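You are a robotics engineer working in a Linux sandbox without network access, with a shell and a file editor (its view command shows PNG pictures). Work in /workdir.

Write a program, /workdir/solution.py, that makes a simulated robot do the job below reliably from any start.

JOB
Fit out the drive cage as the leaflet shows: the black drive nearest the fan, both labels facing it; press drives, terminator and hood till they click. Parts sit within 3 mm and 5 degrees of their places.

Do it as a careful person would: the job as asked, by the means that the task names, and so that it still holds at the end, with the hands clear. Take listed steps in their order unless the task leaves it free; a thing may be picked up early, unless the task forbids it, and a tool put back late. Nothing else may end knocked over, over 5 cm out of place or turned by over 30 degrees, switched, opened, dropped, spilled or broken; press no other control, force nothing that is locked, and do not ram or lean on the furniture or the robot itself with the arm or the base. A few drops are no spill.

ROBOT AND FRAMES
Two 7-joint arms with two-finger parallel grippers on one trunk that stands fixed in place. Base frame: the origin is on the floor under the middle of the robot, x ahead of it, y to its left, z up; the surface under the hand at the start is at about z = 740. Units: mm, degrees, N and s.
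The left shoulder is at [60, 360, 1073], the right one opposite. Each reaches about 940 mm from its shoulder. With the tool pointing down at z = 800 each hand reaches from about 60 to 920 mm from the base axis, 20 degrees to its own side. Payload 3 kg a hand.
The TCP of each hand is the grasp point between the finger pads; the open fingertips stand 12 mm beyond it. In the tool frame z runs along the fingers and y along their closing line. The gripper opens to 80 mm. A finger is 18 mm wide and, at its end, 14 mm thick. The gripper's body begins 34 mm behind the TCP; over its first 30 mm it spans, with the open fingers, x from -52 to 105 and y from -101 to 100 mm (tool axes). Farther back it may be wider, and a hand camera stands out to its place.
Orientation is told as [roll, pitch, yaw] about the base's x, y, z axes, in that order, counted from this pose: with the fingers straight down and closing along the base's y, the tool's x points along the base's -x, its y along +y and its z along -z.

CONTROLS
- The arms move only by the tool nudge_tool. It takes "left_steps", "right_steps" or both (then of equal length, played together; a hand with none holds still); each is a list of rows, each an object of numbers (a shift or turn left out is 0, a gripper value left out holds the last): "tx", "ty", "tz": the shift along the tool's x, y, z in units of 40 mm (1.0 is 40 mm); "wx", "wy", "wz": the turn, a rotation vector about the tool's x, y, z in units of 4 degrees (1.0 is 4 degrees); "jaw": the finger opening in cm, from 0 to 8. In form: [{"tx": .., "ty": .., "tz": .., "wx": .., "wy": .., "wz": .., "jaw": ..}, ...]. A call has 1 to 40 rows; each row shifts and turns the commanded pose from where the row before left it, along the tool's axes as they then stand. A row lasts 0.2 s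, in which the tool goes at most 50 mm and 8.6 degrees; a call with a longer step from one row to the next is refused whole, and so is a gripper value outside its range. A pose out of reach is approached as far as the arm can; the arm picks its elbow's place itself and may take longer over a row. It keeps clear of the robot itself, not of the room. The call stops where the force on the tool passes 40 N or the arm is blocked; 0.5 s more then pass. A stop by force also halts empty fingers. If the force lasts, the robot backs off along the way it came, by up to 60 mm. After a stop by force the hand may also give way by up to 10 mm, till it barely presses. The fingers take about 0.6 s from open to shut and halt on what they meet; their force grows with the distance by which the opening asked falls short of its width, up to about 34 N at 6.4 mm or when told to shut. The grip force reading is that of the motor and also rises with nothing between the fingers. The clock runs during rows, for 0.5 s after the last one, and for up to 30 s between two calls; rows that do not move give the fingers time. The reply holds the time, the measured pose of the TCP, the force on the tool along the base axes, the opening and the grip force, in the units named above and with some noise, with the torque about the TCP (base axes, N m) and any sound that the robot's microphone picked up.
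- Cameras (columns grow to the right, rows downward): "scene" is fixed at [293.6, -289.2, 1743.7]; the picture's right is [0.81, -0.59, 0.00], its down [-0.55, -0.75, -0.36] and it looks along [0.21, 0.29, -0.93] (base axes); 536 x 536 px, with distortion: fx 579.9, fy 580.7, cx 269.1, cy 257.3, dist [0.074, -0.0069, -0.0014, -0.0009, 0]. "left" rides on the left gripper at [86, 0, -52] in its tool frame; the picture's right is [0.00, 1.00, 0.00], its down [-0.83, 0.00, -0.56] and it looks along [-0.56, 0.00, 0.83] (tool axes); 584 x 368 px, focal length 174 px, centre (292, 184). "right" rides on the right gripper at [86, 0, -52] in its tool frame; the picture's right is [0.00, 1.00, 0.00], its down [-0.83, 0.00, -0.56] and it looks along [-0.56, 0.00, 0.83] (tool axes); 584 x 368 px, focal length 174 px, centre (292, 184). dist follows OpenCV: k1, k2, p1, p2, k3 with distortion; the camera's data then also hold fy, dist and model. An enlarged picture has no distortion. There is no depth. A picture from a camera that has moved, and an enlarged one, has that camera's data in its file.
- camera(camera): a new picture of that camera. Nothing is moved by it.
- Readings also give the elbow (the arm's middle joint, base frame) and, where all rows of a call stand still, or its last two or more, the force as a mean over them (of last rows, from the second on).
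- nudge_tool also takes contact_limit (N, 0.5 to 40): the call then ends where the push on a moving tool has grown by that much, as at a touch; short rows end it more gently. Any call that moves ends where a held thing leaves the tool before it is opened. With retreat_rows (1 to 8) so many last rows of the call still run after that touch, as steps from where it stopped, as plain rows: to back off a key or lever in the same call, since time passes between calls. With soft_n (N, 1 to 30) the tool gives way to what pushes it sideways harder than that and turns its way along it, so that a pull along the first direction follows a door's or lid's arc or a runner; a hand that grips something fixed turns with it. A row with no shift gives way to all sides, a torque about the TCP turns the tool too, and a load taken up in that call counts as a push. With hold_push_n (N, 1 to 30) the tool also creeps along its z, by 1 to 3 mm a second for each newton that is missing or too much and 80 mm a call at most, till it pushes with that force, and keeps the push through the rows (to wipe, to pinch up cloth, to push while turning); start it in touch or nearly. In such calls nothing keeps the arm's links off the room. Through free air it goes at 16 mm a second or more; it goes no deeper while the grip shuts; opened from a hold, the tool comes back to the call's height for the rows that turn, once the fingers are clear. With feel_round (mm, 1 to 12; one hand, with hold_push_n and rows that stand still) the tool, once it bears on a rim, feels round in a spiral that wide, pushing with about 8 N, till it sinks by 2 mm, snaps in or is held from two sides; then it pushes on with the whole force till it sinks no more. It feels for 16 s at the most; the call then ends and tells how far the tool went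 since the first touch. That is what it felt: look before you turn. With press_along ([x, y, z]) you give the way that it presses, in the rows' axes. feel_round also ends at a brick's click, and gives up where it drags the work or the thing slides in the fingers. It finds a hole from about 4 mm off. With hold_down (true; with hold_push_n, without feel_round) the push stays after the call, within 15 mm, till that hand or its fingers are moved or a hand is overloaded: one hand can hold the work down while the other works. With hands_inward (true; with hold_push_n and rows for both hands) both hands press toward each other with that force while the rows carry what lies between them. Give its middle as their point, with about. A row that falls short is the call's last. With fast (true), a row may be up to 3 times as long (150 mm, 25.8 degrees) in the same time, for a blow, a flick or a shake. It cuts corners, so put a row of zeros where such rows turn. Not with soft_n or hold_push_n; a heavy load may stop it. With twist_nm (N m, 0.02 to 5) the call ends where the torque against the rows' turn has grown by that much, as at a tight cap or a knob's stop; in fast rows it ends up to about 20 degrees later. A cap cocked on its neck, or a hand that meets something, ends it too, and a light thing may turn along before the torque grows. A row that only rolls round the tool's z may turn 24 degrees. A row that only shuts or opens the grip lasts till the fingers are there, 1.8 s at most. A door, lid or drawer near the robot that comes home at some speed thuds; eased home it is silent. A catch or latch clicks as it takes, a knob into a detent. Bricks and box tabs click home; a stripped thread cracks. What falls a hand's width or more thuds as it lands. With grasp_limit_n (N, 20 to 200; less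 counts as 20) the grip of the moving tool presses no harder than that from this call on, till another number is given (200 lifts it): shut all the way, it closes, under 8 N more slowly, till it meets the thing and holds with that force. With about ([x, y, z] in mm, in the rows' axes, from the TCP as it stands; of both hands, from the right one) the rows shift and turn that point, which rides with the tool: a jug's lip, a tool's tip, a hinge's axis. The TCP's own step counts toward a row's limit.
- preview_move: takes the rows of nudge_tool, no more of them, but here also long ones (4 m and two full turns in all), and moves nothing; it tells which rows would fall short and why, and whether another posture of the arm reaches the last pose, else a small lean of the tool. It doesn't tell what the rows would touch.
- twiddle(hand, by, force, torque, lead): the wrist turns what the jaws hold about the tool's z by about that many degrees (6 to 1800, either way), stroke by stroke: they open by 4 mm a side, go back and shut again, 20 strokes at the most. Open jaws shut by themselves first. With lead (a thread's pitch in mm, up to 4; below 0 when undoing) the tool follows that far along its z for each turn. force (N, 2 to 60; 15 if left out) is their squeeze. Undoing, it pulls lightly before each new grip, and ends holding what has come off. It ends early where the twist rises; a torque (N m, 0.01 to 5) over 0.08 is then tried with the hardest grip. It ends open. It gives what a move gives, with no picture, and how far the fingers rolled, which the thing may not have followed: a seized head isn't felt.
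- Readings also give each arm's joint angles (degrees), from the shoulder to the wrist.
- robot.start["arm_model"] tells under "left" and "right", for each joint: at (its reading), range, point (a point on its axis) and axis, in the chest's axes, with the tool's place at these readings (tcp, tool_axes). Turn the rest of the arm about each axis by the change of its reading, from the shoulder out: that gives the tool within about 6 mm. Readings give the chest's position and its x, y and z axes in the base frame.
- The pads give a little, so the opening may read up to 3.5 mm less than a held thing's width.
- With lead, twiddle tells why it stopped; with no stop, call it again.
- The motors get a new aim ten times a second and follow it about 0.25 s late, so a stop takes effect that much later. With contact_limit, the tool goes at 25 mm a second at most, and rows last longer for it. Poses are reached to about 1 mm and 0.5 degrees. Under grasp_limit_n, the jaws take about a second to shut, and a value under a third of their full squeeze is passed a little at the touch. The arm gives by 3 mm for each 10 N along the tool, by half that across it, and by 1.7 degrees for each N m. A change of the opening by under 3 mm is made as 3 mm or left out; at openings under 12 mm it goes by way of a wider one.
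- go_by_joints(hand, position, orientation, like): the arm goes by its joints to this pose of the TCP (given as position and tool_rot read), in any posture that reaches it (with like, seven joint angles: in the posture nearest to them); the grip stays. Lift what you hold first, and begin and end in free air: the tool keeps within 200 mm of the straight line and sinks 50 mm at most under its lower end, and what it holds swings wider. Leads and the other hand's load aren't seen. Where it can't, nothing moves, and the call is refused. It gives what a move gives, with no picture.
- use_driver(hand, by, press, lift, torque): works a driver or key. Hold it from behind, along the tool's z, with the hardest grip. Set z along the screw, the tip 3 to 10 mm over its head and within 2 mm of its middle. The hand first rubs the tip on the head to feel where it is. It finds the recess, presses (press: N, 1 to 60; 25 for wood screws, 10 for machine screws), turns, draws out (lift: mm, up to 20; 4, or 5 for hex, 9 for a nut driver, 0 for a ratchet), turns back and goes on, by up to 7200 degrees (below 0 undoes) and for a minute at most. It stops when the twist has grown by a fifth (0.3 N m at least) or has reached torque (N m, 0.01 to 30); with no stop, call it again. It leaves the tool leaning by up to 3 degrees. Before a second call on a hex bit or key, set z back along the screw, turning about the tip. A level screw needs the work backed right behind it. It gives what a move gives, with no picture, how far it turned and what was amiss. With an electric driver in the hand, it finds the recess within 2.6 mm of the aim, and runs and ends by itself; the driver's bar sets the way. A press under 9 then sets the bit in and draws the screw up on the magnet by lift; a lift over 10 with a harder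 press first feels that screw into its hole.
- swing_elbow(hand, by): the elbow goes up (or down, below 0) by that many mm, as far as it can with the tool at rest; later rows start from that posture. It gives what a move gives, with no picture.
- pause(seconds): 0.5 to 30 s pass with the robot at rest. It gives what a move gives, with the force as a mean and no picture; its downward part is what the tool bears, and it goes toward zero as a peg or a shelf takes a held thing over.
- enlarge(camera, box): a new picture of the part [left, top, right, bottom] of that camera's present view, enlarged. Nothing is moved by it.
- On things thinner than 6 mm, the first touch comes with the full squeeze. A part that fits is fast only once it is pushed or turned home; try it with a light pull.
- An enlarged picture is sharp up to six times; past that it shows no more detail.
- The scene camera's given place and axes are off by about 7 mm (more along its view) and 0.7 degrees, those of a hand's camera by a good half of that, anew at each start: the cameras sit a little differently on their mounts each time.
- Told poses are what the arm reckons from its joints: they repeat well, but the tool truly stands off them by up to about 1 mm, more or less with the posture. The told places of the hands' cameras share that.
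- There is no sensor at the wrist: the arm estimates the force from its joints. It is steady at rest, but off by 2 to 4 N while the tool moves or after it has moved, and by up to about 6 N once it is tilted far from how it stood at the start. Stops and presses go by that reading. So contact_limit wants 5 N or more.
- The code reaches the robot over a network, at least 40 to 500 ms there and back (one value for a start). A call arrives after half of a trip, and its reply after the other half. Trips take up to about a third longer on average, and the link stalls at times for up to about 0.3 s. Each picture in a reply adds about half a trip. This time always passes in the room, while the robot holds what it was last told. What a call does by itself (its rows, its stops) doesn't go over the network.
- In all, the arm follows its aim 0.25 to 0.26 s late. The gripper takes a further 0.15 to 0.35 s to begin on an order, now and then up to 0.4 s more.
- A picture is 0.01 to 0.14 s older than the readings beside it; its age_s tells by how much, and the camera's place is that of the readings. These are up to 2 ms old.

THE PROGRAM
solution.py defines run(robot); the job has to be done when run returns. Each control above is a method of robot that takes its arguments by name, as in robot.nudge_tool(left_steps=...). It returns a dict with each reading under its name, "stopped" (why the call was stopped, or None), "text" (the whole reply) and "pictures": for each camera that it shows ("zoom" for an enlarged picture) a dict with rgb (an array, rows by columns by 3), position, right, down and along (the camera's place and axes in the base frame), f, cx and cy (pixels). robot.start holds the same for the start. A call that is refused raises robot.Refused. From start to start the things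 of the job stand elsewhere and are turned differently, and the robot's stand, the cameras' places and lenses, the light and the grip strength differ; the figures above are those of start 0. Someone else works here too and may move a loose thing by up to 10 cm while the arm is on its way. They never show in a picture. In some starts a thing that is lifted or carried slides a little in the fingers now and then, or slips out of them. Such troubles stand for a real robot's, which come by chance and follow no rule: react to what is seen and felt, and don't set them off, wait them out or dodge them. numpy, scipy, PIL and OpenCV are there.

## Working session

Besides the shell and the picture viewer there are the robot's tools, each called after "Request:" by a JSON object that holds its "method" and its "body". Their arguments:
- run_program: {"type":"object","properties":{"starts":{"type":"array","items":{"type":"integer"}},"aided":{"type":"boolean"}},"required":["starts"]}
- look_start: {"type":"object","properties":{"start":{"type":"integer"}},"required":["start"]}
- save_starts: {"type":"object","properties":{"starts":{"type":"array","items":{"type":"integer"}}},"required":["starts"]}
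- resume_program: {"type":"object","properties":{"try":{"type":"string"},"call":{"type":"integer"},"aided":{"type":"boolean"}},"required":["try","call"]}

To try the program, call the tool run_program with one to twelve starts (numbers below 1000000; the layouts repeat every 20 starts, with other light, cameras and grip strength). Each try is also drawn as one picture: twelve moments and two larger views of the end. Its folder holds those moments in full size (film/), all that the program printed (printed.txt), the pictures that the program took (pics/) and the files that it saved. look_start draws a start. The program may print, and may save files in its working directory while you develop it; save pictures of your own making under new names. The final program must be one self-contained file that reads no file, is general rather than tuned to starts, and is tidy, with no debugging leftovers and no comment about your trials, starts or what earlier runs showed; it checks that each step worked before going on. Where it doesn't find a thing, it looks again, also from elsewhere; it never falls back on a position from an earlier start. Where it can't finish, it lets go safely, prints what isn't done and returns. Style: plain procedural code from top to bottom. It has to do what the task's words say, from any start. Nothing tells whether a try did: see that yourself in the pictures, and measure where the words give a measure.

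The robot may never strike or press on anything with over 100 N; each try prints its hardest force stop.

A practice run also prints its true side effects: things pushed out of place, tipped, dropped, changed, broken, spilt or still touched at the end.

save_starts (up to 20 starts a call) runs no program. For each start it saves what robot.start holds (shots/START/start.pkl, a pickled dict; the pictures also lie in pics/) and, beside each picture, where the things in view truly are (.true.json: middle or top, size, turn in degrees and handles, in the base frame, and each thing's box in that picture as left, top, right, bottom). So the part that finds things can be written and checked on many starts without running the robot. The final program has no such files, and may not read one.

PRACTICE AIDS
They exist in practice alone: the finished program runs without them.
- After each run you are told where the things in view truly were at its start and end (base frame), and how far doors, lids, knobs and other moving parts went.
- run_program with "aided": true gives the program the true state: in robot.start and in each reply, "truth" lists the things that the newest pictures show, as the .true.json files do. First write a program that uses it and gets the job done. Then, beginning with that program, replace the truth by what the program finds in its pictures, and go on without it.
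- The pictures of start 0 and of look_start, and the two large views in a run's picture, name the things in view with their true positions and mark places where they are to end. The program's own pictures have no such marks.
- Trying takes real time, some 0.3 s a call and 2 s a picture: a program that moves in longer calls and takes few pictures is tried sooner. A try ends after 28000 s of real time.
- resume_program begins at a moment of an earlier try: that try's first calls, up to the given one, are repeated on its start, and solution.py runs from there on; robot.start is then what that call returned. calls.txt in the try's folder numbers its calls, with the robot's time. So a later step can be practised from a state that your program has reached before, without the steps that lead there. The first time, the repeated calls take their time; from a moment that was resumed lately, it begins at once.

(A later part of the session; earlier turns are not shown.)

Request:
{"method": "run_program", "body": {"starts": [275,276,277,278,279,280,281,282,283,284,285,286], "aided": false}}

```text
start 275: the program ran to its end; ended at 845 s after 451 calls; force stops 0; side effects: none; picture: runs/062_start275/film.png
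truly, at the start (base frame, mm): drive cage middle [590.0, 29.0, 812.0], turned -19.0 degrees; guide rail middle [617.0, 360.0, 823.0], turned 70.0 degrees; guide rail middle [599.0, 311.0, 823.0], turned 70.0 degrees; guide rail middle [581.0, 262.0, 823.0], turned -110.0 degrees; guide rail middle [563.0, 213.0, 823.0], turned -110.0 degrees; fan cassette middle [563.0, 369.0, 801.0], turned 78.0 degrees; dust filter middle [490.0, 268.0, 801.0], turned -110.0 degrees; silver disk drive middle [660.0, -206.0, 828.0], turned -83.0 degrees; black disk drive middle [600.0, -212.0, 828.0], turned -83.0 degrees; terminator middle [548.0, -321.0, 771.0], turned -83.0 degrees; cage hood middle [511.0, -223.0, 777.0], turned -83.0 degrees; drive holder middle [580.0, -245.0, 765.0], turned -83.0 degrees; drive cage leaflet middle [903.0, -36.0, 873.0], turned -80.0 degrees
truly, at the end (base frame, mm): drive cage middle [590.0, 29.0, 812.0], turned -19.0 degrees; fan cassette middle [554.0, 4.0, 836.0], turned 161.0 degrees; dust filter middle [547.0, -15.0, 836.0], turned -19.0 degrees; terminator middle [650.0, -51.0, 774.0], turned -19.0 degrees; cage hood middle [577.0, 67.0, 904.0], turned -19.0 degrees; drive holder middle [580.0, -245.0, 765.0], turned -83.0 degrees
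Trouble: the fan slipped out of the fingers.
The cage is fitted out.

start 276: the program ran to its end; ended at 693 s after 352 calls; force stops 0; side effects: none; picture: runs/062_start276/film.png
truly, at the start (base frame, mm): drive cage middle [559.0, -39.0, 812.0], turned 122.0 degrees; guide rail middle [557.0, 310.0, 823.0], turned 87.0 degrees; guide rail middle [555.0, 258.0, 823.0], turned 87.0 degrees; guide rail middle [553.0, 206.0, 823.0], turned -93.0 degrees; guide rail middle [550.0, 154.0, 823.0], turned -93.0 degrees; fan cassette middle [468.0, 288.0, 801.0], turned -93.0 degrees; dust filter middle [464.0, 184.0, 801.0], turned -93.0 degrees; silver disk drive middle [605.0, -269.0, 828.0], turned -85.0 degrees; black disk drive middle [545.0, -274.0, 828.0], turned -85.0 degrees; terminator middle [490.0, -382.0, 771.0], turned -85.0 degrees; cage hood middle [455.0, -283.0, 777.0], turned -85.0 degrees; rail holder middle [516.0, 234.0, 762.0], turned -93.0 degrees; drive holder middle [524.0, -306.0, 765.0], turned -85.0 degrees; drive cage leaflet middle [874.0, -47.0, 873.0], turned -91.0 degrees
truly, at the end (base frame, mm): drive cage middle [559.0, -39.0, 812.0], turned 122.0 degrees; guide rail middle [594.0, -107.0, 833.0], turned -58.0 degrees; guide rail middle [552.0, -133.0, 833.0], turned -58.0 degrees; guide rail middle [539.0, -20.0, 833.0], turned 122.0 degrees; guide rail middle [497.0, -46.0, 833.0], turned 122.0 degrees; fan cassette middle [603.0, -41.0, 836.0], turned 122.0 degrees; dust filter middle [619.0, -30.0, 836.0], turned 122.0 degrees; silver disk drive middle [524.0, -90.0, 830.0], turned 122.0 degrees; black disk drive middle [567.0, -63.0, 830.0], turned 122.0 degrees; terminator middle [561.0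, 61.0, 774.0], turned 122.0 degrees; cage hood middle [546.0, -77.0, 904.0], turned -58.0 degrees; drive holder middle [524.0, -306.0, 765.0], turned -85.0 degrees
The cage is fitted out.

start 277: the program ran to its end; ended at 731 s after 377 calls; force stops 0; side effects: none; picture: runs/062_start277/film.png
truly, at the start (base frame, mm): drive cage middle [541.0, -72.0, 812.0], turned -98.0 degrees; guide rail middle [540.0, 270.0, 823.0], turned 88.0 degrees; guide rail middle [538.0, 218.0, 823.0], turned 88.0 degrees; guide rail middle [536.0, 166.0, 823.0], turned -92.0 degrees; guide rail middle [534.0, 114.0, 823.0], turned -92.0 degrees; fan cassette middle [451.0, 247.0, 801.0], turned -92.0 degrees; dust filter middle [447.0, 143.0, 801.0], turned -92.0 degrees; silver disk drive middle [618.0, -339.0, 828.0], turned -93.0 degrees; black disk drive middle [558.0, -335.0, 828.0], turned -93.0 degrees; terminator middle [489.0, -434.0, 771.0], turned -93.0 degrees; cage hood middle [436.0, -280.0, 775.0], turned 179.0 degrees; rail holder middle [499.0, 193.0, 762.0], turned -92.0 degrees; drive holder middle [532.0, -364.0, 765.0], turned -93.0 degrees
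truly, at the end (base frame, mm): drive cage middle [541.0, -72.0, 812.0], turned -98.0 degrees; guide rail middle [558.0, 2.0, 833.0], turned 82.0 degrees; guide rail middle [608.0, -5.0, 833.0], turned 82.0 degrees; guide rail middle [544.0, -100.0, 833.0], turned -98.0 degrees; guide rail middle [593.0, -107.0, 833.0], turned -98.0 degrees; fan cassette middle [509.0, -43.0, 836.0], turned 82.0 degrees; dust filter middle [490.0, -40.0, 836.0], turned -98.0 degrees; silver disk drive middle [601.0, -56.0, 830.0], turned -98.0 degrees; black disk drive middle [551.0, -49.0, 830.0], turned -98.0 degrees; terminator middle [474.0, -147.0, 775.0], turned -98.0 degrees; cage hood middle [576.0, -52.0, 904.0], turned 82.0 degrees; drive holder middle [532.0, -364.0, 765.0], turned -93.0 degrees
Trouble: the fan slipped out of the fingers.
The cage is fitted out.

start 278: the program ran to its end; ended at 735 s after 370 calls; force stops 0; side effects: none; picture: runs/062_start278/film.png
truly, at the start (base frame, mm): drive cage middle [612.0, -25.0, 812.0], turned 156.0 degrees; guide rail middle [584.0, 311.0, 823.0], turned 81.0 degrees; guide rail middle [576.0, 260.0, 823.0], turned 81.0 degrees; guide rail middle [568.0, 209.0, 823.0], turned -99.0 degrees; guide rail middle [560.0, 157.0, 823.0], turned -99.0 degrees; fan cassette middle [493.0, 299.0, 801.0], turned -99.0 degrees; dust filter middle [477.0, 197.0, 801.0], turned -99.0 degrees; silver disk drive middle [664.0, -271.0, 828.0], turned -91.0 degrees; black disk drive middle [604.0, -270.0, 828.0], turned -91.0 degrees; terminator middle [538.0, -371.0, 771.0], turned -91.0 degrees; cage hood middle [446.0, -278.0, 776.0], turned -97.0 degrees; drive holder middle [580.0, -300.0,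 765.0], turned -91.0 degrees; rail holder middle [535.0, 240.0, 762.0], turned -99.0 degrees
truly, at the end (base frame, mm): drive cage middle [612.0, -25.0, 812.0], turned 156.0 degrees; guide rail middle [679.0, -62.0, 833.0], turned -24.0 degrees; guide rail middle [564.0, -65.0, 833.0], turned 156.0 degrees; guide rail middle [585.0, -20.0, 833.0], turned 156.0 degrees; guide rail middle [658.0, -108.0, 833.0], turned -25.0 degrees; fan cassette middle [649.0, -2.0, 836.0], turned 156.0 degrees; dust filter middle [657.0, 15.0, 836.0], turned 156.0 degrees; silver disk drive middle [611.0, -87.0, 830.0], turned 156.0 degrees; black disk drive middle [632.0, -41.0, 830.0], turned 155.0 degrees; terminator middle [559.0, 60.0, 775.0], turned 156.0 degrees; cage hood middle [621.0, -64.0, 904.0], turned 156.0 degrees; drive holder middle [579.0, -300.0, 765.0], turned -91.0 degrees
The cage is fitted out.

start 279: the program ran to its end; ended at 873 s after 308 calls; force stops 0; side effects: none; picture: runs/062_start279/film.png
truly, at the start (base frame, mm): drive cage middle [698.0, -92.0, 812.0], turned 104.0 degrees; guide rail middle [693.0, 268.0, 823.0], turned 77.0 degrees; guide rail middle [682.0, 217.0, 823.0], turned 77.0 degrees; guide rail middle [670.0, 166.0, 823.0], turned -103.0 degrees; guide rail middle [659.0, 115.0, 823.0], turned -103.0 degrees; fan cassette middle [602.0, 262.0, 801.0], turned -103.0 degrees; dust filter middle [579.0, 160.0, 801.0], turned -103.0 degrees; silver disk drive middle [741.0, -322.0, 828.0], turned -94.0 degrees; black disk drive middle [681.0, -318.0, 828.0], turned -94.0 degrees; terminator middle [610.0, -415.0, 771.0], turned -94.0 degrees; cage hood middle [552.0, -322.0, 777.0], turned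 -173.0 degrees; drive holder middle [655.0, -346.0, 765.0], turned -94.0 degrees
truly, at the end (base frame, mm): drive cage middle [698.0, -92.0, 812.0], turned 104.0 degrees; guide rail middle [685.0, -67.0, 833.0], turned 104.0 degrees; guide rail middle [636.0, -80.0, 833.0], turned 104.0 degrees; guide rail middle [661.0, -180.0, 833.0], turned -76.0 degrees; guide rail middle [710.0, -168.0, 833.0], turned -76.0 degrees; fan cassette middle [602.0, 262.0, 801.0], turned -103.0 degrees; dust filter middle [579.0, 160.0, 801.0], turned -103.0 degrees; silver disk drive middle [649.0, -130.0, 830.0], turned 104.0 degrees; black disk drive middle [945.0, -35.0, 753.0], turned 70.0 degrees; terminator middle [610.0, -415.0, 771.0], turned -94.0 degrees; cage hood middle [552.0, -322.0, 777.0], turned -173.0 degrees
Trouble: the black drive slipped out of the fingers.
Trouble: no arm can bring the black drive to its place.
Trouble: no arm can bring the black drive to its place.
Trouble: no arm can bring the black drive to its place.
Trouble: no arm can bring the black drive to its place.
Trouble: no arm can bring the black drive to its place.
Trouble: no arm can bring the black drive to its place.
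Trouble: no arm can bring the black drive to its place.
Trouble: no arm can bring the black drive to its place.
Trouble: no arm can bring the black drive to its place.
Not done: black drive, fan, filter, terminator, hood.

start 280: the program ran to its end; ended at 829 s after 371 calls; force stops 0; side effects: none; picture: runs/062_start280/film.png
truly, at the start (base frame, mm): drive cage middle [627.0, -92.0, 812.0], turned 69.0 degrees; guide rail middle [594.0, 268.0, 823.0], turned 91.0 degrees; guide rail middle [595.0, 216.0, 823.0], turned 91.0 degrees; guide rail middle [596.0, 164.0, 823.0], turned -89.0 degrees; guide rail middle [597.0, 112.0, 823.0], turned -89.0 degrees; fan cassette middle [507.0, 240.0, 801.0], turned -89.0 degrees; dust filter middle [509.0, 136.0, 801.0], turned -89.0 degrees; silver disk drive middle [657.0, -335.0, 828.0], turned -93.0 degrees; black disk drive middle [598.0, -331.0, 828.0], turned -93.0 degrees; terminator middle [528.0, -429.0, 771.0], turned -93.0 degrees; cage hood middle [508.0, -326.0, 777.0], turned -93.0 degrees; rail holder middle [558.0, 189.0, 762.0], turned -89.0 degrees; drive holder middle [572.0, -360.0, 765.0], turned -93.0 degrees
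truly, at the end (base frame, mm): drive cage middle [627.0, -92.0, 812.0], turned 69.0 degrees; guide rail middle [547.0, -143.0, 833.0], turned -111.0 degrees; guide rail middle [630.0, -65.0, 833.0], turned 69.0 degrees; guide rail middle [584.0, -47.0, 833.0], turned 69.0 degrees; guide rail middle [593.0, -161.0, 833.0], turned -111.0 degrees; fan cassette middle [652.0, -128.0, 836.0], turned 69.0 degrees; dust filter middle [669.0, -135.0, 836.0], turned 69.0 degrees; silver disk drive middle [565.0, -95.0, 830.0], turned 69.0 degrees; black disk drive middle [612.0, -113.0, 830.0], turned 69.0 degrees; terminator middle [708.0, -34.0, 775.0], turned 69.0 degrees; cage hood middle [588.0, -104.0, 904.0], turned -111.0 degrees; drive holder middle [571.0, -360.0, 765.0], turned -93.0 degrees
The cage is fitted out.

start 281: the program ran to its end; ended at 758 s after 375 calls; force stops 0; side effects: none; picture: runs/062_start281/film.png
truly, at the start (base frame, mm): drive cage middle [674.0, -81.0, 812.0], turned -91.0 degrees; guide rail middle [714.0, 266.0, 823.0], turned 83.0 degrees; guide rail middle [708.0, 215.0, 823.0], turned 83.0 degrees; guide rail middle [701.0, 163.0, 823.0], turned -97.0 degrees; guide rail middle [695.0, 112.0, 823.0], turned -97.0 degrees; fan cassette middle [623.0, 251.0, 801.0], turned -97.0 degrees; dust filter middle [611.0, 148.0, 801.0], turned -97.0 degrees; silver disk drive middle [742.0, -290.0, 828.0], turned -79.0 degrees; black disk drive middle [683.0, -302.0, 828.0], turned -79.0 degrees; terminator middle [640.0, -415.0, 771.0], turned -79.0 degrees; cage hood middle [557.0, -288.0, 775.0], turned -79.0 degrees; drive holder middle [665.0, -336.0, 765.0], turned -79.0 degrees; rail holder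 middle [667.0, 194.0, 762.0], turned -97.0 degrees
truly, at the end (base frame, mm): drive cage middle [674.0, -81.0, 812.0], turned -91.0 degrees; guide rail middle [733.0, -6.0, 833.0], turned 89.0 degrees; guide rail middle [683.0, -5.0, 833.0], turned 89.0 degrees; guide rail middle [681.0, -108.0, 833.0], turned -91.0 degrees; guide rail middle [730.0, -109.0, 833.0], turned -91.0 degrees; fan cassette middle [639.0, -55.0, 836.0], turned -91.0 degrees; dust filter middle [620.0, -56.0, 836.0], turned -91.0 degrees; silver disk drive middle [732.0, -57.0, 830.0], turned -91.0 degrees; black disk drive middle [682.0, -56.0, 830.0], turned -91.0 degrees; terminator middle [618.0, -163.0, 775.0], turned -91.0 degrees; cage hood middle [707.0, -57.0, 904.0], turned -91.0 degrees
The cage is fitted out.

start 282: the program ran to its end; ended at 659 s after 351 calls; force stops 0; side effects: none; picture: runs/062_start282/film.png
truly, at the start (base frame, mm): drive cage middle [693.0, -99.0, 812.0], turned -84.0 degrees; guide rail middle [708.0, 218.0, 823.0], turned 90.0 degrees; guide rail middle [708.0, 166.0, 823.0], turned 90.0 degrees; guide rail middle [708.0, 114.0, 823.0], turned -90.0 degrees; guide rail middle [708.0, 62.0, 823.0], turned -90.0 degrees; fan cassette middle [620.0, 192.0, 801.0], turned -90.0 degrees; dust filter middle [620.0, 88.0, 801.0], turned -90.0 degrees; silver disk drive middle [740.0, -354.0, 828.0], turned -97.0 degrees; black disk drive middle [681.0, -346.0, 828.0], turned -97.0 degrees; terminator middle [605.0, -440.0, 771.0], turned -97.0 degrees; cage hood middle [536.0, -333.0, 777.0], turned 72.0 degrees; rail holder middle [670.0, 140.0, 762.0], turned -90.0 degrees; drive holder middle [653.0, -373.0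, 765.0], turned -97.0 degrees
truly, at the end (base frame, mm): drive cage middle [693.0, -99.0, 812.0], turned -84.0 degrees; guide rail middle [742.0, -17.0, 833.0], turned 96.0 degrees; guide rail middle [692.0, -22.0, 833.0], turned 96.0 degrees; guide rail middle [703.0, -124.0, 833.0], turned -84.0 degrees; guide rail middle [753.0, -119.0, 833.0], turned -84.0 degrees; fan cassette middle [656.0, -78.0, 836.0], turned -84.0 degrees; dust filter middle [636.0, -79.0, 836.0], turned -84.0 degrees; silver disk drive middle [748.0, -68.0, 830.0], turned -84.0 degrees; black disk drive middle [698.0, -73.0, 830.0], turned -84.0 degrees; terminator middle [647.0, -187.0, 774.0], turned -84.0 degrees; cage hood middle [723.0, -70.0, 904.0], turned 96.0 degrees
The cage is fitted out.

start 283: the program ran to its end; ended at 776 s after 388 calls; force stops 1, the hardest at 40 N; side effects: none; picture: runs/062_start283/film.png
truly, at the start (base frame, mm): drive cage middle [727.0, 30.0, 812.0], turned 74.0 degrees; guide rail middle [708.0, 368.0, 823.0], turned 90.0 degrees; guide rail middle [708.0, 316.0, 823.0], turned 90.0 degrees; guide rail middle [708.0, 264.0, 823.0], turned -90.0 degrees; guide rail middle [708.0, 212.0, 823.0], turned -90.0 degrees; fan cassette middle [620.0, 342.0, 801.0], turned -90.0 degrees; dust filter middle [620.0, 238.0, 801.0], turned -90.0 degrees; silver disk drive middle [774.0, -200.0, 828.0], turned -85.0 degrees; black disk drive middle [714.0, -206.0, 828.0], turned -85.0 degrees; terminator middle [660.0, -313.0, 771.0], turned -85.0 degrees; cage hood middle [625.0, -214.0, 777.0], turned -85.0 degrees; drive holder middle [693.0, -238.0, 765.0], turned -85.0 degrees; rail holder middle [670.0,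 290.0, 762.0], turned -90.0 degrees
truly, at the end (base frame, mm): drive cage middle [727.0, 30.0, 812.0], turned 74.0 degrees; guide rail middle [679.0, 71.0, 833.0], turned 74.0 degrees; guide rail middle [728.0, 57.0, 833.0], turned 74.0 degrees; guide rail middle [651.0, -28.0, 833.0], turned -106.0 degrees; guide rail middle [699.0, -42.0, 833.0], turned -106.0 degrees; fan cassette middle [754.0, -4.0, 836.0], turned 74.0 degrees; dust filter middle [773.0, -10.0, 836.0], turned 74.0 degrees; silver disk drive middle [665.0, 21.0, 830.0], turned 74.0 degrees; black disk drive middle [713.0, 7.0, 830.0], turned 74.0 degrees; terminator middle [802.0, 94.0, 775.0], turned 74.0 degrees; cage hood middle [689.0, 14.0, 904.0], turned -106.0 degrees
The cage is fitted out.

start 284: the program ran to its end; ended at 907 s after 471 calls; force stops 0; side effects: none; picture: runs/062_start284/film.png
truly, at the start (base frame, mm): drive cage middle [574.0, -129.0, 812.0], turned -163.0 degrees; guide rail middle [592.0, 218.0, 823.0], turned 89.0 degrees; guide rail middle [591.0, 166.0, 823.0], turned 89.0 degrees; guide rail middle [590.0, 114.0, 823.0], turned -91.0 degrees; guide rail middle [589.0, 62.0, 823.0], turned -91.0 degrees; fan cassette middle [504.0, 194.0, 801.0], turned -91.0 degrees; dust filter middle [502.0, 90.0, 801.0], turned -91.0 degrees; silver disk drive middle [645.0, -357.0, 828.0], turned -95.0 degrees; black disk drive middle [585.0, -352.0, 828.0], turned -95.0 degrees; terminator middle [513.0, -449.0, 771.0], turned -95.0 degrees; cage hood middle [461.0, -342.0, 777.0], turned 13.0 degrees; drive holder middle [559.0, -380.0, 765.0], turned -95.0 degrees; rail holder middle [553.0, 140.0, 762.0], turned -91.0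 degrees
truly, at the end (base frame, mm): drive cage middle [571.0, -133.0, 812.0], turned -161.0 degrees; guide rail middle [565.0, -195.0, 833.0], turned -161.0 degrees; fan cassette middle [583.0, -91.0, 836.0], turned -161.0 degrees; dust filter middle [577.0, -72.0, 836.0], turned -161.0 degrees; terminator middle [475.0, -107.0, 775.0], turned -161.0 degrees; cage hood middle [605.0, -155.0, 904.0], turned 19.0 degrees; drive holder middle [559.0, -380.0, 765.0], turned -95.0 degrees
Trouble: the rail 2 slipped out of the fingers.
The cage is fitted out.

start 285: the program ran to its end; ended at 731 s after 351 calls; force stops 0; side effects: none; picture: runs/062_start285/film.png
truly, at the start (base frame, mm): drive cage middle [759.0, -144.0, 812.0], turned -12.0 degrees; guide rail middle [753.0, 218.0, 823.0], turned 88.0 degrees; guide rail middle [751.0, 166.0, 823.0], turned 88.0 degrees; guide rail middle [749.0, 114.0, 823.0], turned -92.0 degrees; guide rail middle [747.0, 62.0, 823.0], turned -92.0 degrees; fan cassette middle [664.0, 196.0, 801.0], turned -92.0 degrees; dust filter middle [660.0, 92.0, 801.0], turned -92.0 degrees; silver disk drive middle [806.0, -376.0, 828.0], turned -86.0 degrees; black disk drive middle [747.0, -380.0, 828.0], turned -86.0 degrees; terminator middle [690.0, -487.0, 771.0], turned -86.0 degrees; cage hood middle [629.0, -379.0, 777.0], turned 105.0 degrees; drive holder middle [725.0, -412.0, 765.0], turned -86.0 degrees; rail holder middle [712.0, 142.0, 762.0], turned -92.0 degrees
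truly, at the end (base frame, mm): drive cage middle [759.0, -144.0, 812.0], turned -12.0 degrees; guide rail middle [697.0, -73.0, 833.0], turned 168.0 degrees; guide rail middle [687.0, -121.0, 833.0], turned 167.0 degrees; guide rail middle [798.0, -94.0, 833.0], turned -12.0 degrees; guide rail middle [787.0, -144.0, 833.0], turned -12.0 degrees; fan cassette middle [728.0, -174.0, 836.0], turned -13.0 degrees; dust filter middle [724.0, -193.0, 836.0], turned -12.0 degrees; silver disk drive middle [747.0, -83.0, 830.0], turned -12.0 degrees; black disk drive middle [737.0, -132.0, 830.0], turned -12.0 degrees; terminator middle [829.0, -216.0, 775.0], turned -13.0 degrees; cage hood middle [742.0, -108.0, 904.0], turned -12.0 degrees
The cage is fitted out.

start 286: the program ran to its end; ended at 734 s after 336 calls; force stops 0; side effects: none; picture: runs/062_start286/film.png
truly, at the start (base frame, mm): drive cage middle [605.0, -65.0, 812.0], turned -7.0 degrees; guide rail middle [594.0, 316.0, 823.0], turned 80.0 degrees; guide rail middle [585.0, 265.0, 823.0], turned 80.0 degrees; guide rail middle [576.0, 213.0, 823.0], turned -100.0 degrees; guide rail middle [566.0, 162.0, 823.0], turned -100.0 degrees; fan cassette middle [503.0, 306.0, 801.0], turned -100.0 degrees; dust filter middle [484.0, 204.0, 801.0], turned -100.0 degrees; silver disk drive middle [635.0, -259.0, 828.0], turned -90.0 degrees; black disk drive middle [575.0, -258.0, 828.0], turned -90.0 degrees; terminator middle [511.0, -360.0, 771.0], turned -90.0 degrees; cage hood middle [485.0, -258.0, 777.0], turned -90.0 degrees; rail holder middle [543.0, 246.0, 762.0], turned -100.0 degrees; drive holder middle [551.0, -288.0, 765.0], turned -90.0 degrees
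truly, at the end (base frame, mm): drive cage middle [605.0, -65.0, 812.0], turned -7.0 degrees; guide rail middle [632.0, -61.0, 833.0], turned -7.0 degrees; guide rail middle [638.0, -12.0, 833.0], turned -7.0 degrees; guide rail middle [530.0, -48.0, 833.0], turned 173.0 degrees; guide rail middle [536.0, 1.0, 833.0], turned 173.0 degrees; fan cassette middle [575.0, -97.0, 836.0], turned -7.0 degrees; dust filter middle [573.0, -117.0, 836.0], turned -7.0 degrees; silver disk drive middle [587.0, -5.0, 830.0], turned -7.0 degrees; black disk drive middle [581.0, -55.0, 830.0], turned -7.0 degrees; terminator middle [680.0, -130.0, 775.0], turned -8.0 degrees; cage hood middle [584.0, -30.0, 904.0], turned -7.0 degrees; drive holder middle [551.0, -288.0, 765.0], turned -90.0 degrees
The cage is fitted out.
```

```bash
cd /workdir && cmp solution.py bak_c13b/solution.py && echo same && wc -l solution.py && ls && ls runs | tail -15 && ls runs/062_start279
```

```text
same
1689 solution.py
CANDS
RESUME.old
__pycache__
bak020
bak_c10a
bak_c10b
bak_c11a
bak_c11b
bak_c12a
bak_c13a
bak_c13b
bak_c6a
bak_c7a
bak_c8a
build.py
c1.py
c2.py
c3.py
c4.py
c5.py
c6.py
c7.py
crop.py
d1.py
d2.py
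d3.py
d4.py
d5.py
d6.py
debug.py
dev.py
dg.py
e.py
e1.py
e10.py
e11.py
e12.py
e2.py
e3.py
e9.py
ed.py
ed2.py
f.sh
fit1.py
fit2.py
fit3.py
fit4.py
found_a.pkl
found_b.pkl
geo.py
hooks.py
lg.py
loc.py
lost.pkl
lost.py
main.py
mm.sh
models.py
mont.py
ms.pkl
ms.py
ms2.py
ms3.py
ms4.pkl
ms4.py
ms5.py
ms6.py
ms_l.pkl
mv.py
o1.txt
o2.txt
old_main.py
ov.py
p1_shapes.py
p2_vision.py
p3_motion.py
p4_before_drag.txt
p4_plan.py
p5_job.py
pics
q1.py
q2.py
q3.py
r1.py
r2.py
refit.py
rk.py
rp.py
rr.py
runs
shots
solution.py
sp.py
st.py
start0
t.py
t2.py
t3.py
t4.py
t5.py
t6.py
tp.py
tp2.py
tp3.py
tp4.py
tr.py
truth.py
tv.py
tv2.py
tv3.py
tv4.py
ud.py
v
vis.py
vw.py
w1.py
w2.py
w3.py
wl.py
x1.pkl
x2.pkl
x3.pkl
x4.pkl
x_a.py
x_b.py
x_c.py
x_d.py
x_e.py
x_f.py
x_g.py
x_h.py
x_i.py
059_start311
060_start307
061_start307
062_start275
062_start276
062_start277
062_start278
062_start279
062_start280
062_start281
062_start282
062_start283
062_start284
062_start285
062_start286
calls.txt
film
film.png
pics
printed.txt
solution.py
```

View /workdir/runs/062_start279/film.png

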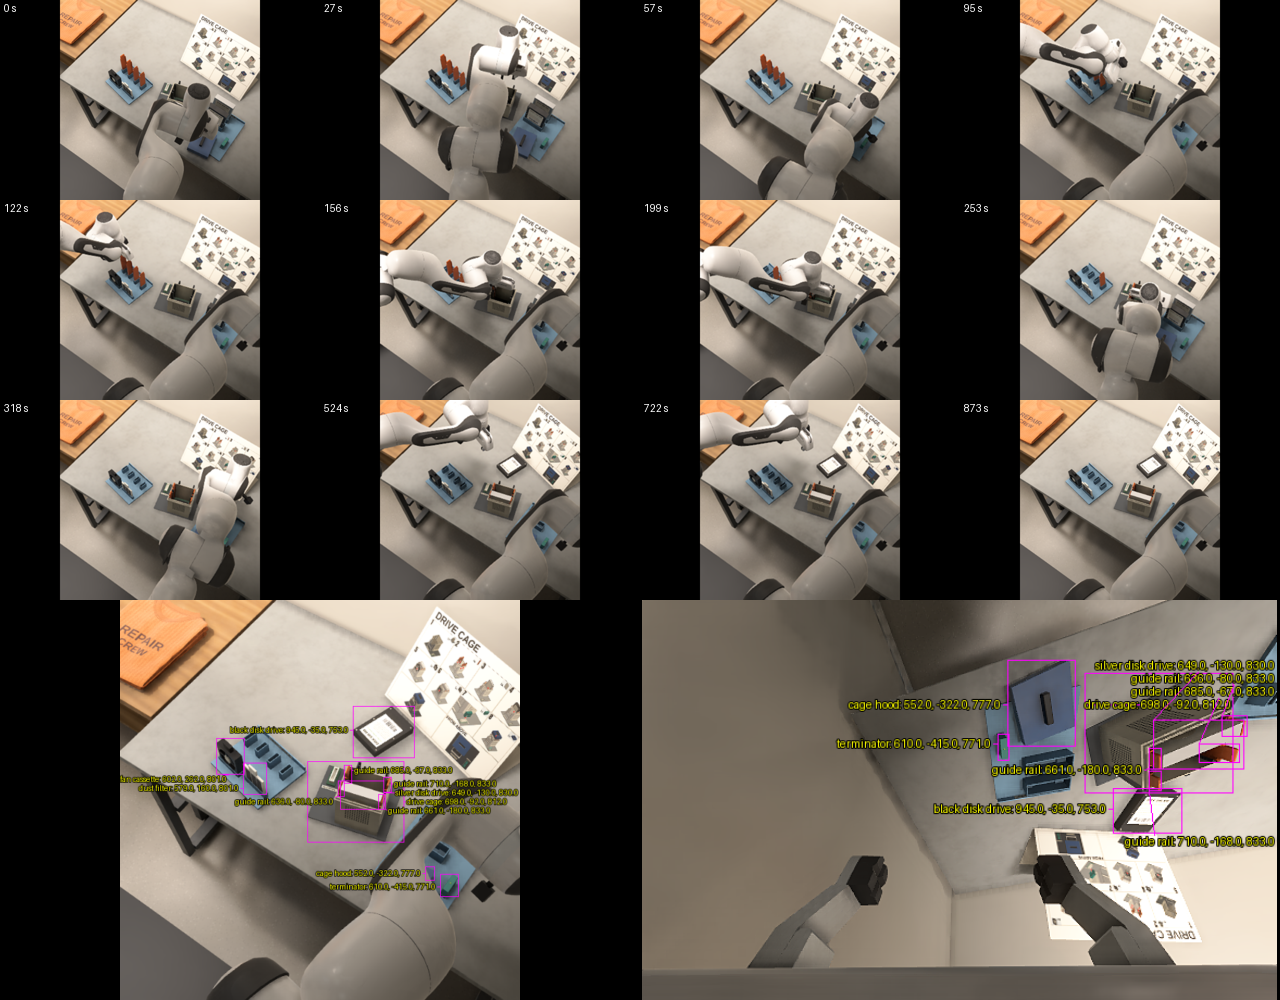

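```bash
cd /workdir && for s in 279 283 284 275 277; do echo "=== $s"; cat runs/062_start$s/printed.txt | cut -c1-220 | head -50; done; grep -n -i "stop" runs/062_start283/calls.txt | head; head -5 runs/062_start283/calls.txt | cut -c1-250
```

```text
=== 279
Trouble: the black drive slipped out of the fingers.
Trouble: no arm can bring the black drive to its place.
Trouble: no arm can bring the black drive to its place.
Trouble: no arm can bring the black drive to its place.
Trouble: no arm can bring the black drive to its place.
Trouble: no arm can bring the black drive to its place.
Trouble: no arm can bring the black drive to its place.
Trouble: no arm can bring the black drive to its place.
Trouble: no arm can bring the black drive to its place.
Trouble: no arm can bring the black drive to its place.
Not done: black drive, fan, filter, terminator, hood.
=== 283
The cage is fitted out.
=== 284
Trouble: the rail 2 slipped out of the fingers.
The cage is fitted out.
=== 275
Trouble: the fan slipped out of the fingers.
The cage is fitted out.
=== 277
Trouble: the fan slipped out of the fingers.
The cage is fitted out.
1 1.3 s nudge_tool
2 3.0 s nudge_tool
3 6.1 s nudge_tool
4 7.6 s go_by_joints
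5 9.9 s nudge_tool
```

View /workdir/runs/062_start283/film.png

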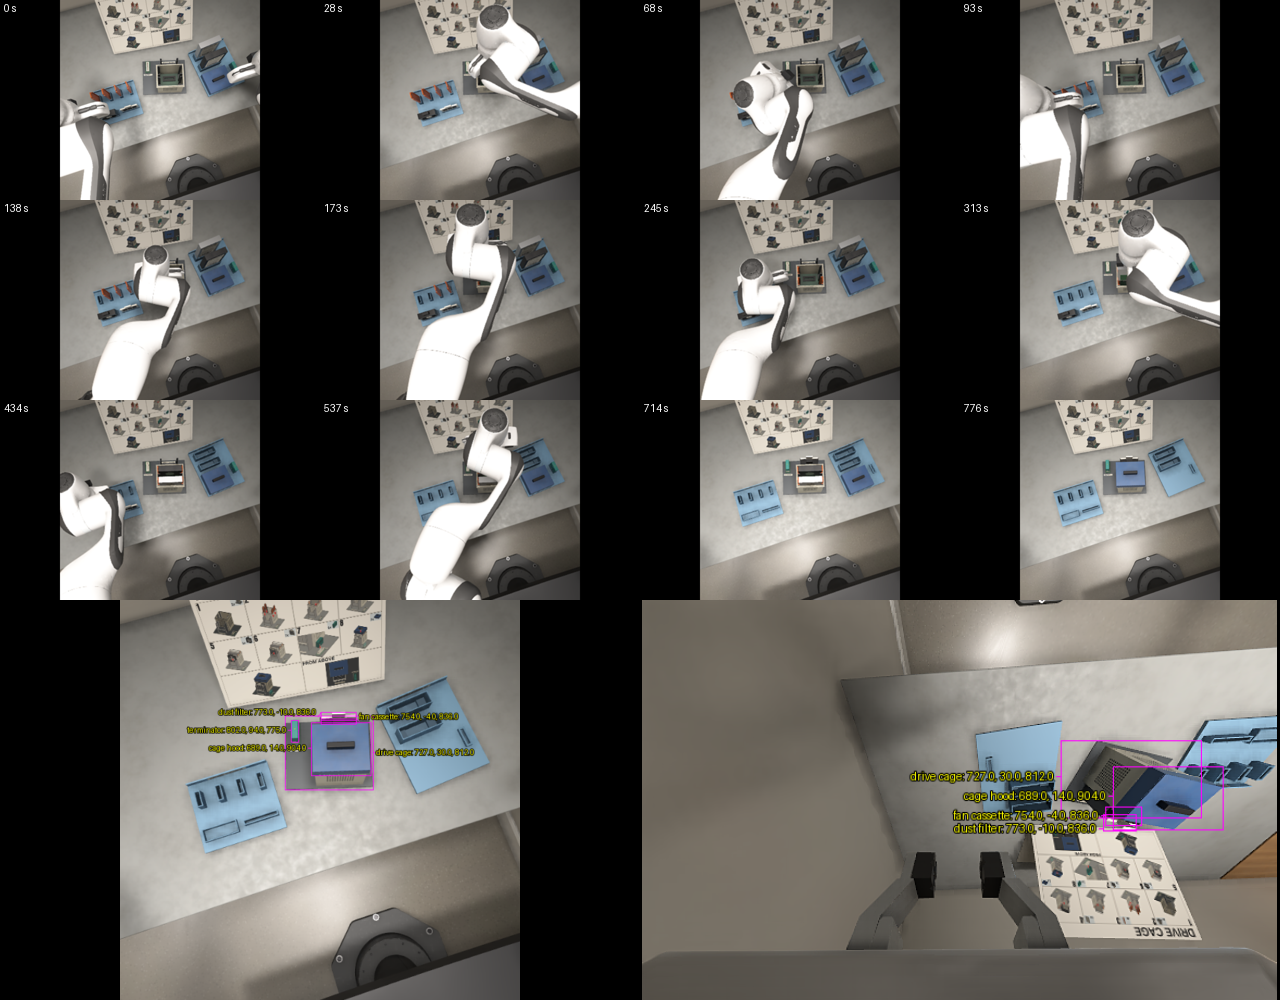

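View /workdir/runs/062_start284/film.png

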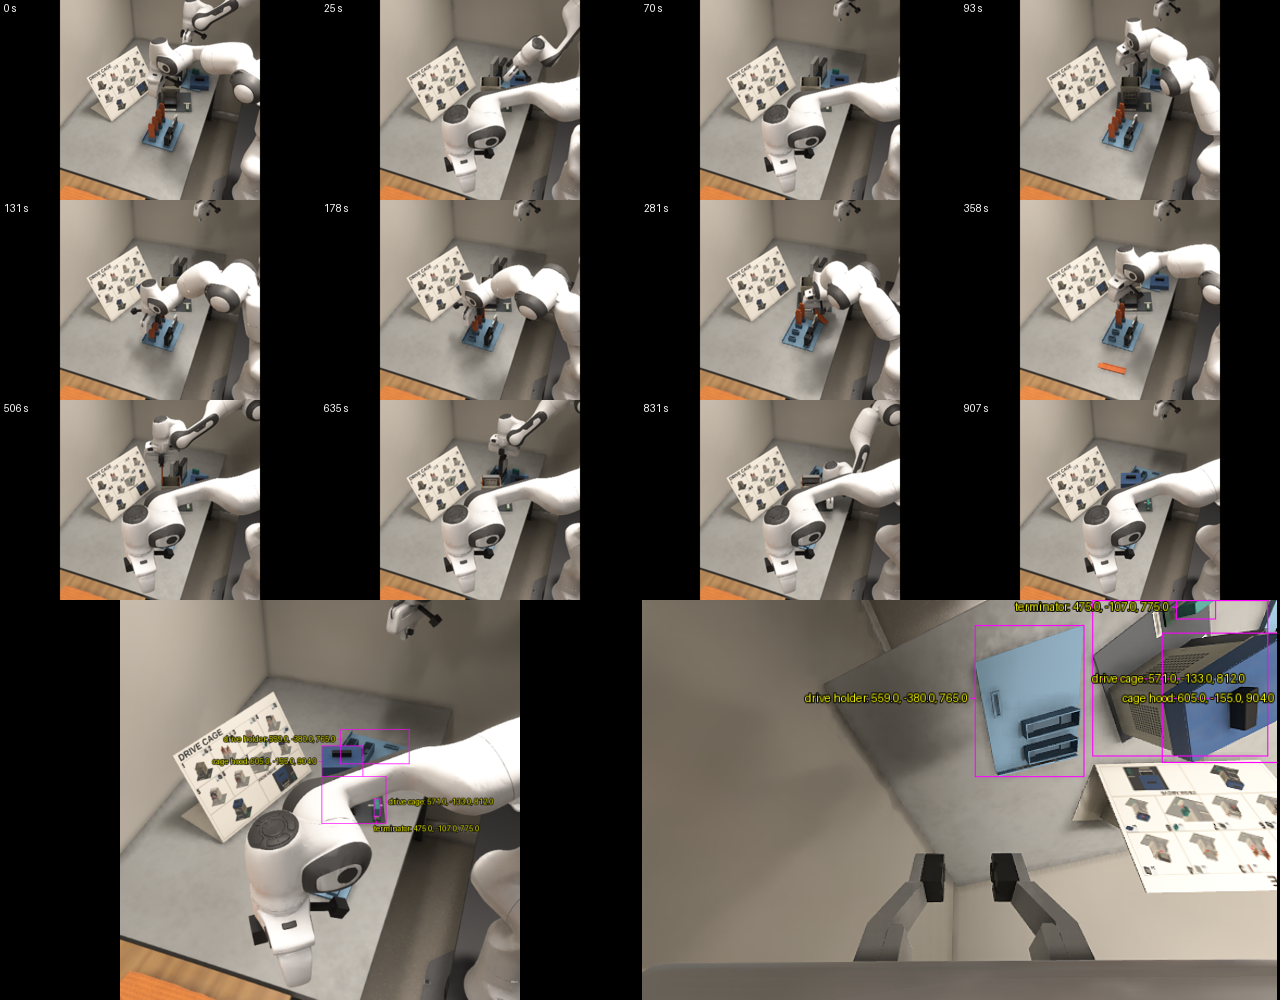

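```bash
cd /workdir && awk '$2>300 && $2<470' runs/062_start279/calls.txt | tr '\n' ';' | cut -c1-4000; echo; ls runs/062_start279/pics | tail -60 | tr '\n' ' '; echo; ls runs/062_start279/film
```

```text
161 303.4 s nudge_tool;162 303.5 s enlarge;163 304.0 s enlarge;164 305.5 s nudge_tool;165 306.4 s nudge_tool;166 307.2 s nudge_tool;167 308.1 s nudge_tool;168 311.2 s nudge_tool;169 312.4 s nudge_tool;170 313.5 s nudge_tool;171 318.2 s nudge_tool;172 325.0 s nudge_tool;173 325.2 s enlarge;174 326.6 s nudge_tool;175 329.5 s nudge_tool;176 330.4 s nudge_tool;177 330.5 s enlarge;178 339.7 s nudge_tool;179 341.0 s nudge_tool;180 342.6 s nudge_tool;181 344.3 s nudge_tool;182 346.0 s nudge_tool;183 347.6 s nudge_tool;184 349.3 s nudge_tool;185 351.0 s nudge_tool;186 352.6 s nudge_tool;187 354.3 s nudge_tool;188 356.4 s nudge_tool;189 357.5 s nudge_tool;190 359.6 s nudge_tool;191 359.7 s enlarge;192 365.7 s nudge_tool;193 367.0 s go_by_joints;194 367.2 s enlarge;195 367.6 s enlarge;196 369.2 s nudge_tool;197 370.0 s nudge_tool;198 370.9 s nudge_tool;199 371.8 s nudge_tool;200 374.9 s nudge_tool;201 376.2 s nudge_tool;202 377.2 s nudge_tool;203 381.9 s nudge_tool;204 388.0 s nudge_tool;205 391.3 s nudge_tool;206 391.4 s enlarge;207 396.2 s nudge_tool;208 396.4 s enlarge;209 401.2 s nudge_tool;210 401.3 s enlarge;211 417.6 s nudge_tool;212 418.4 s go_by_joints;213 423.3 s nudge_tool;214 423.5 s enlarge;215 427.5 s nudge_tool;216 427.6 s enlarge;217 433.1 s nudge_tool;218 435.2 s go_by_joints;219 435.4 s enlarge;220 466.4 s go_by_joints;221 469.8 s nudge_tool;

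271_zoom.json 271_zoom.png 274_zoom.json 274_zoom.png 277_zoom.json 277_zoom.png 279_zoom.json 279_zoom.png 282_zoom.json 282_zoom.png 285_zoom.json 285_zoom.png 288_zoom.json 288_zoom.png 290_zoom.json 290_zoom.png 293_zoom.json 293_zoom.png 297_zoom.json 297_zoom.png 300_zoom.json 300_zoom.png 302_zoom.json 302_zoom.png 305_zoom.json 305_zoom.png 308_zoom.json 308_zoom.png 311_zoom.json 311_zoom.png 313_zoom.json 313_zoom.png 316_zoom.json 316_zoom.png 319_zoom.json 319_zoom.png 322_zoom.json 322_zoom.png 324_zoom.json 324_zoom.png 327_zoom.json 327_zoom.png 330_zoom.json 330_zoom.png 333_zoom.json 333_zoom.png 335_zoom.json 335_zoom.png 338_zoom.json 338_zoom.png 341_zoom.json 341_zoom.png 344_zoom.json 344_zoom.png 346_zoom.json 346_zoom.png 349_zoom.json 349_zoom.png 352_zoom.json 352_zoom.png 
00_0s.png
01_27s.png
02_57s.png
03_95s.png
04_122s.png
05_156s.png
06_199s.png
07_253s.png
08_318s.png
09_524s.png
10_722s.png
11_873s.png
```

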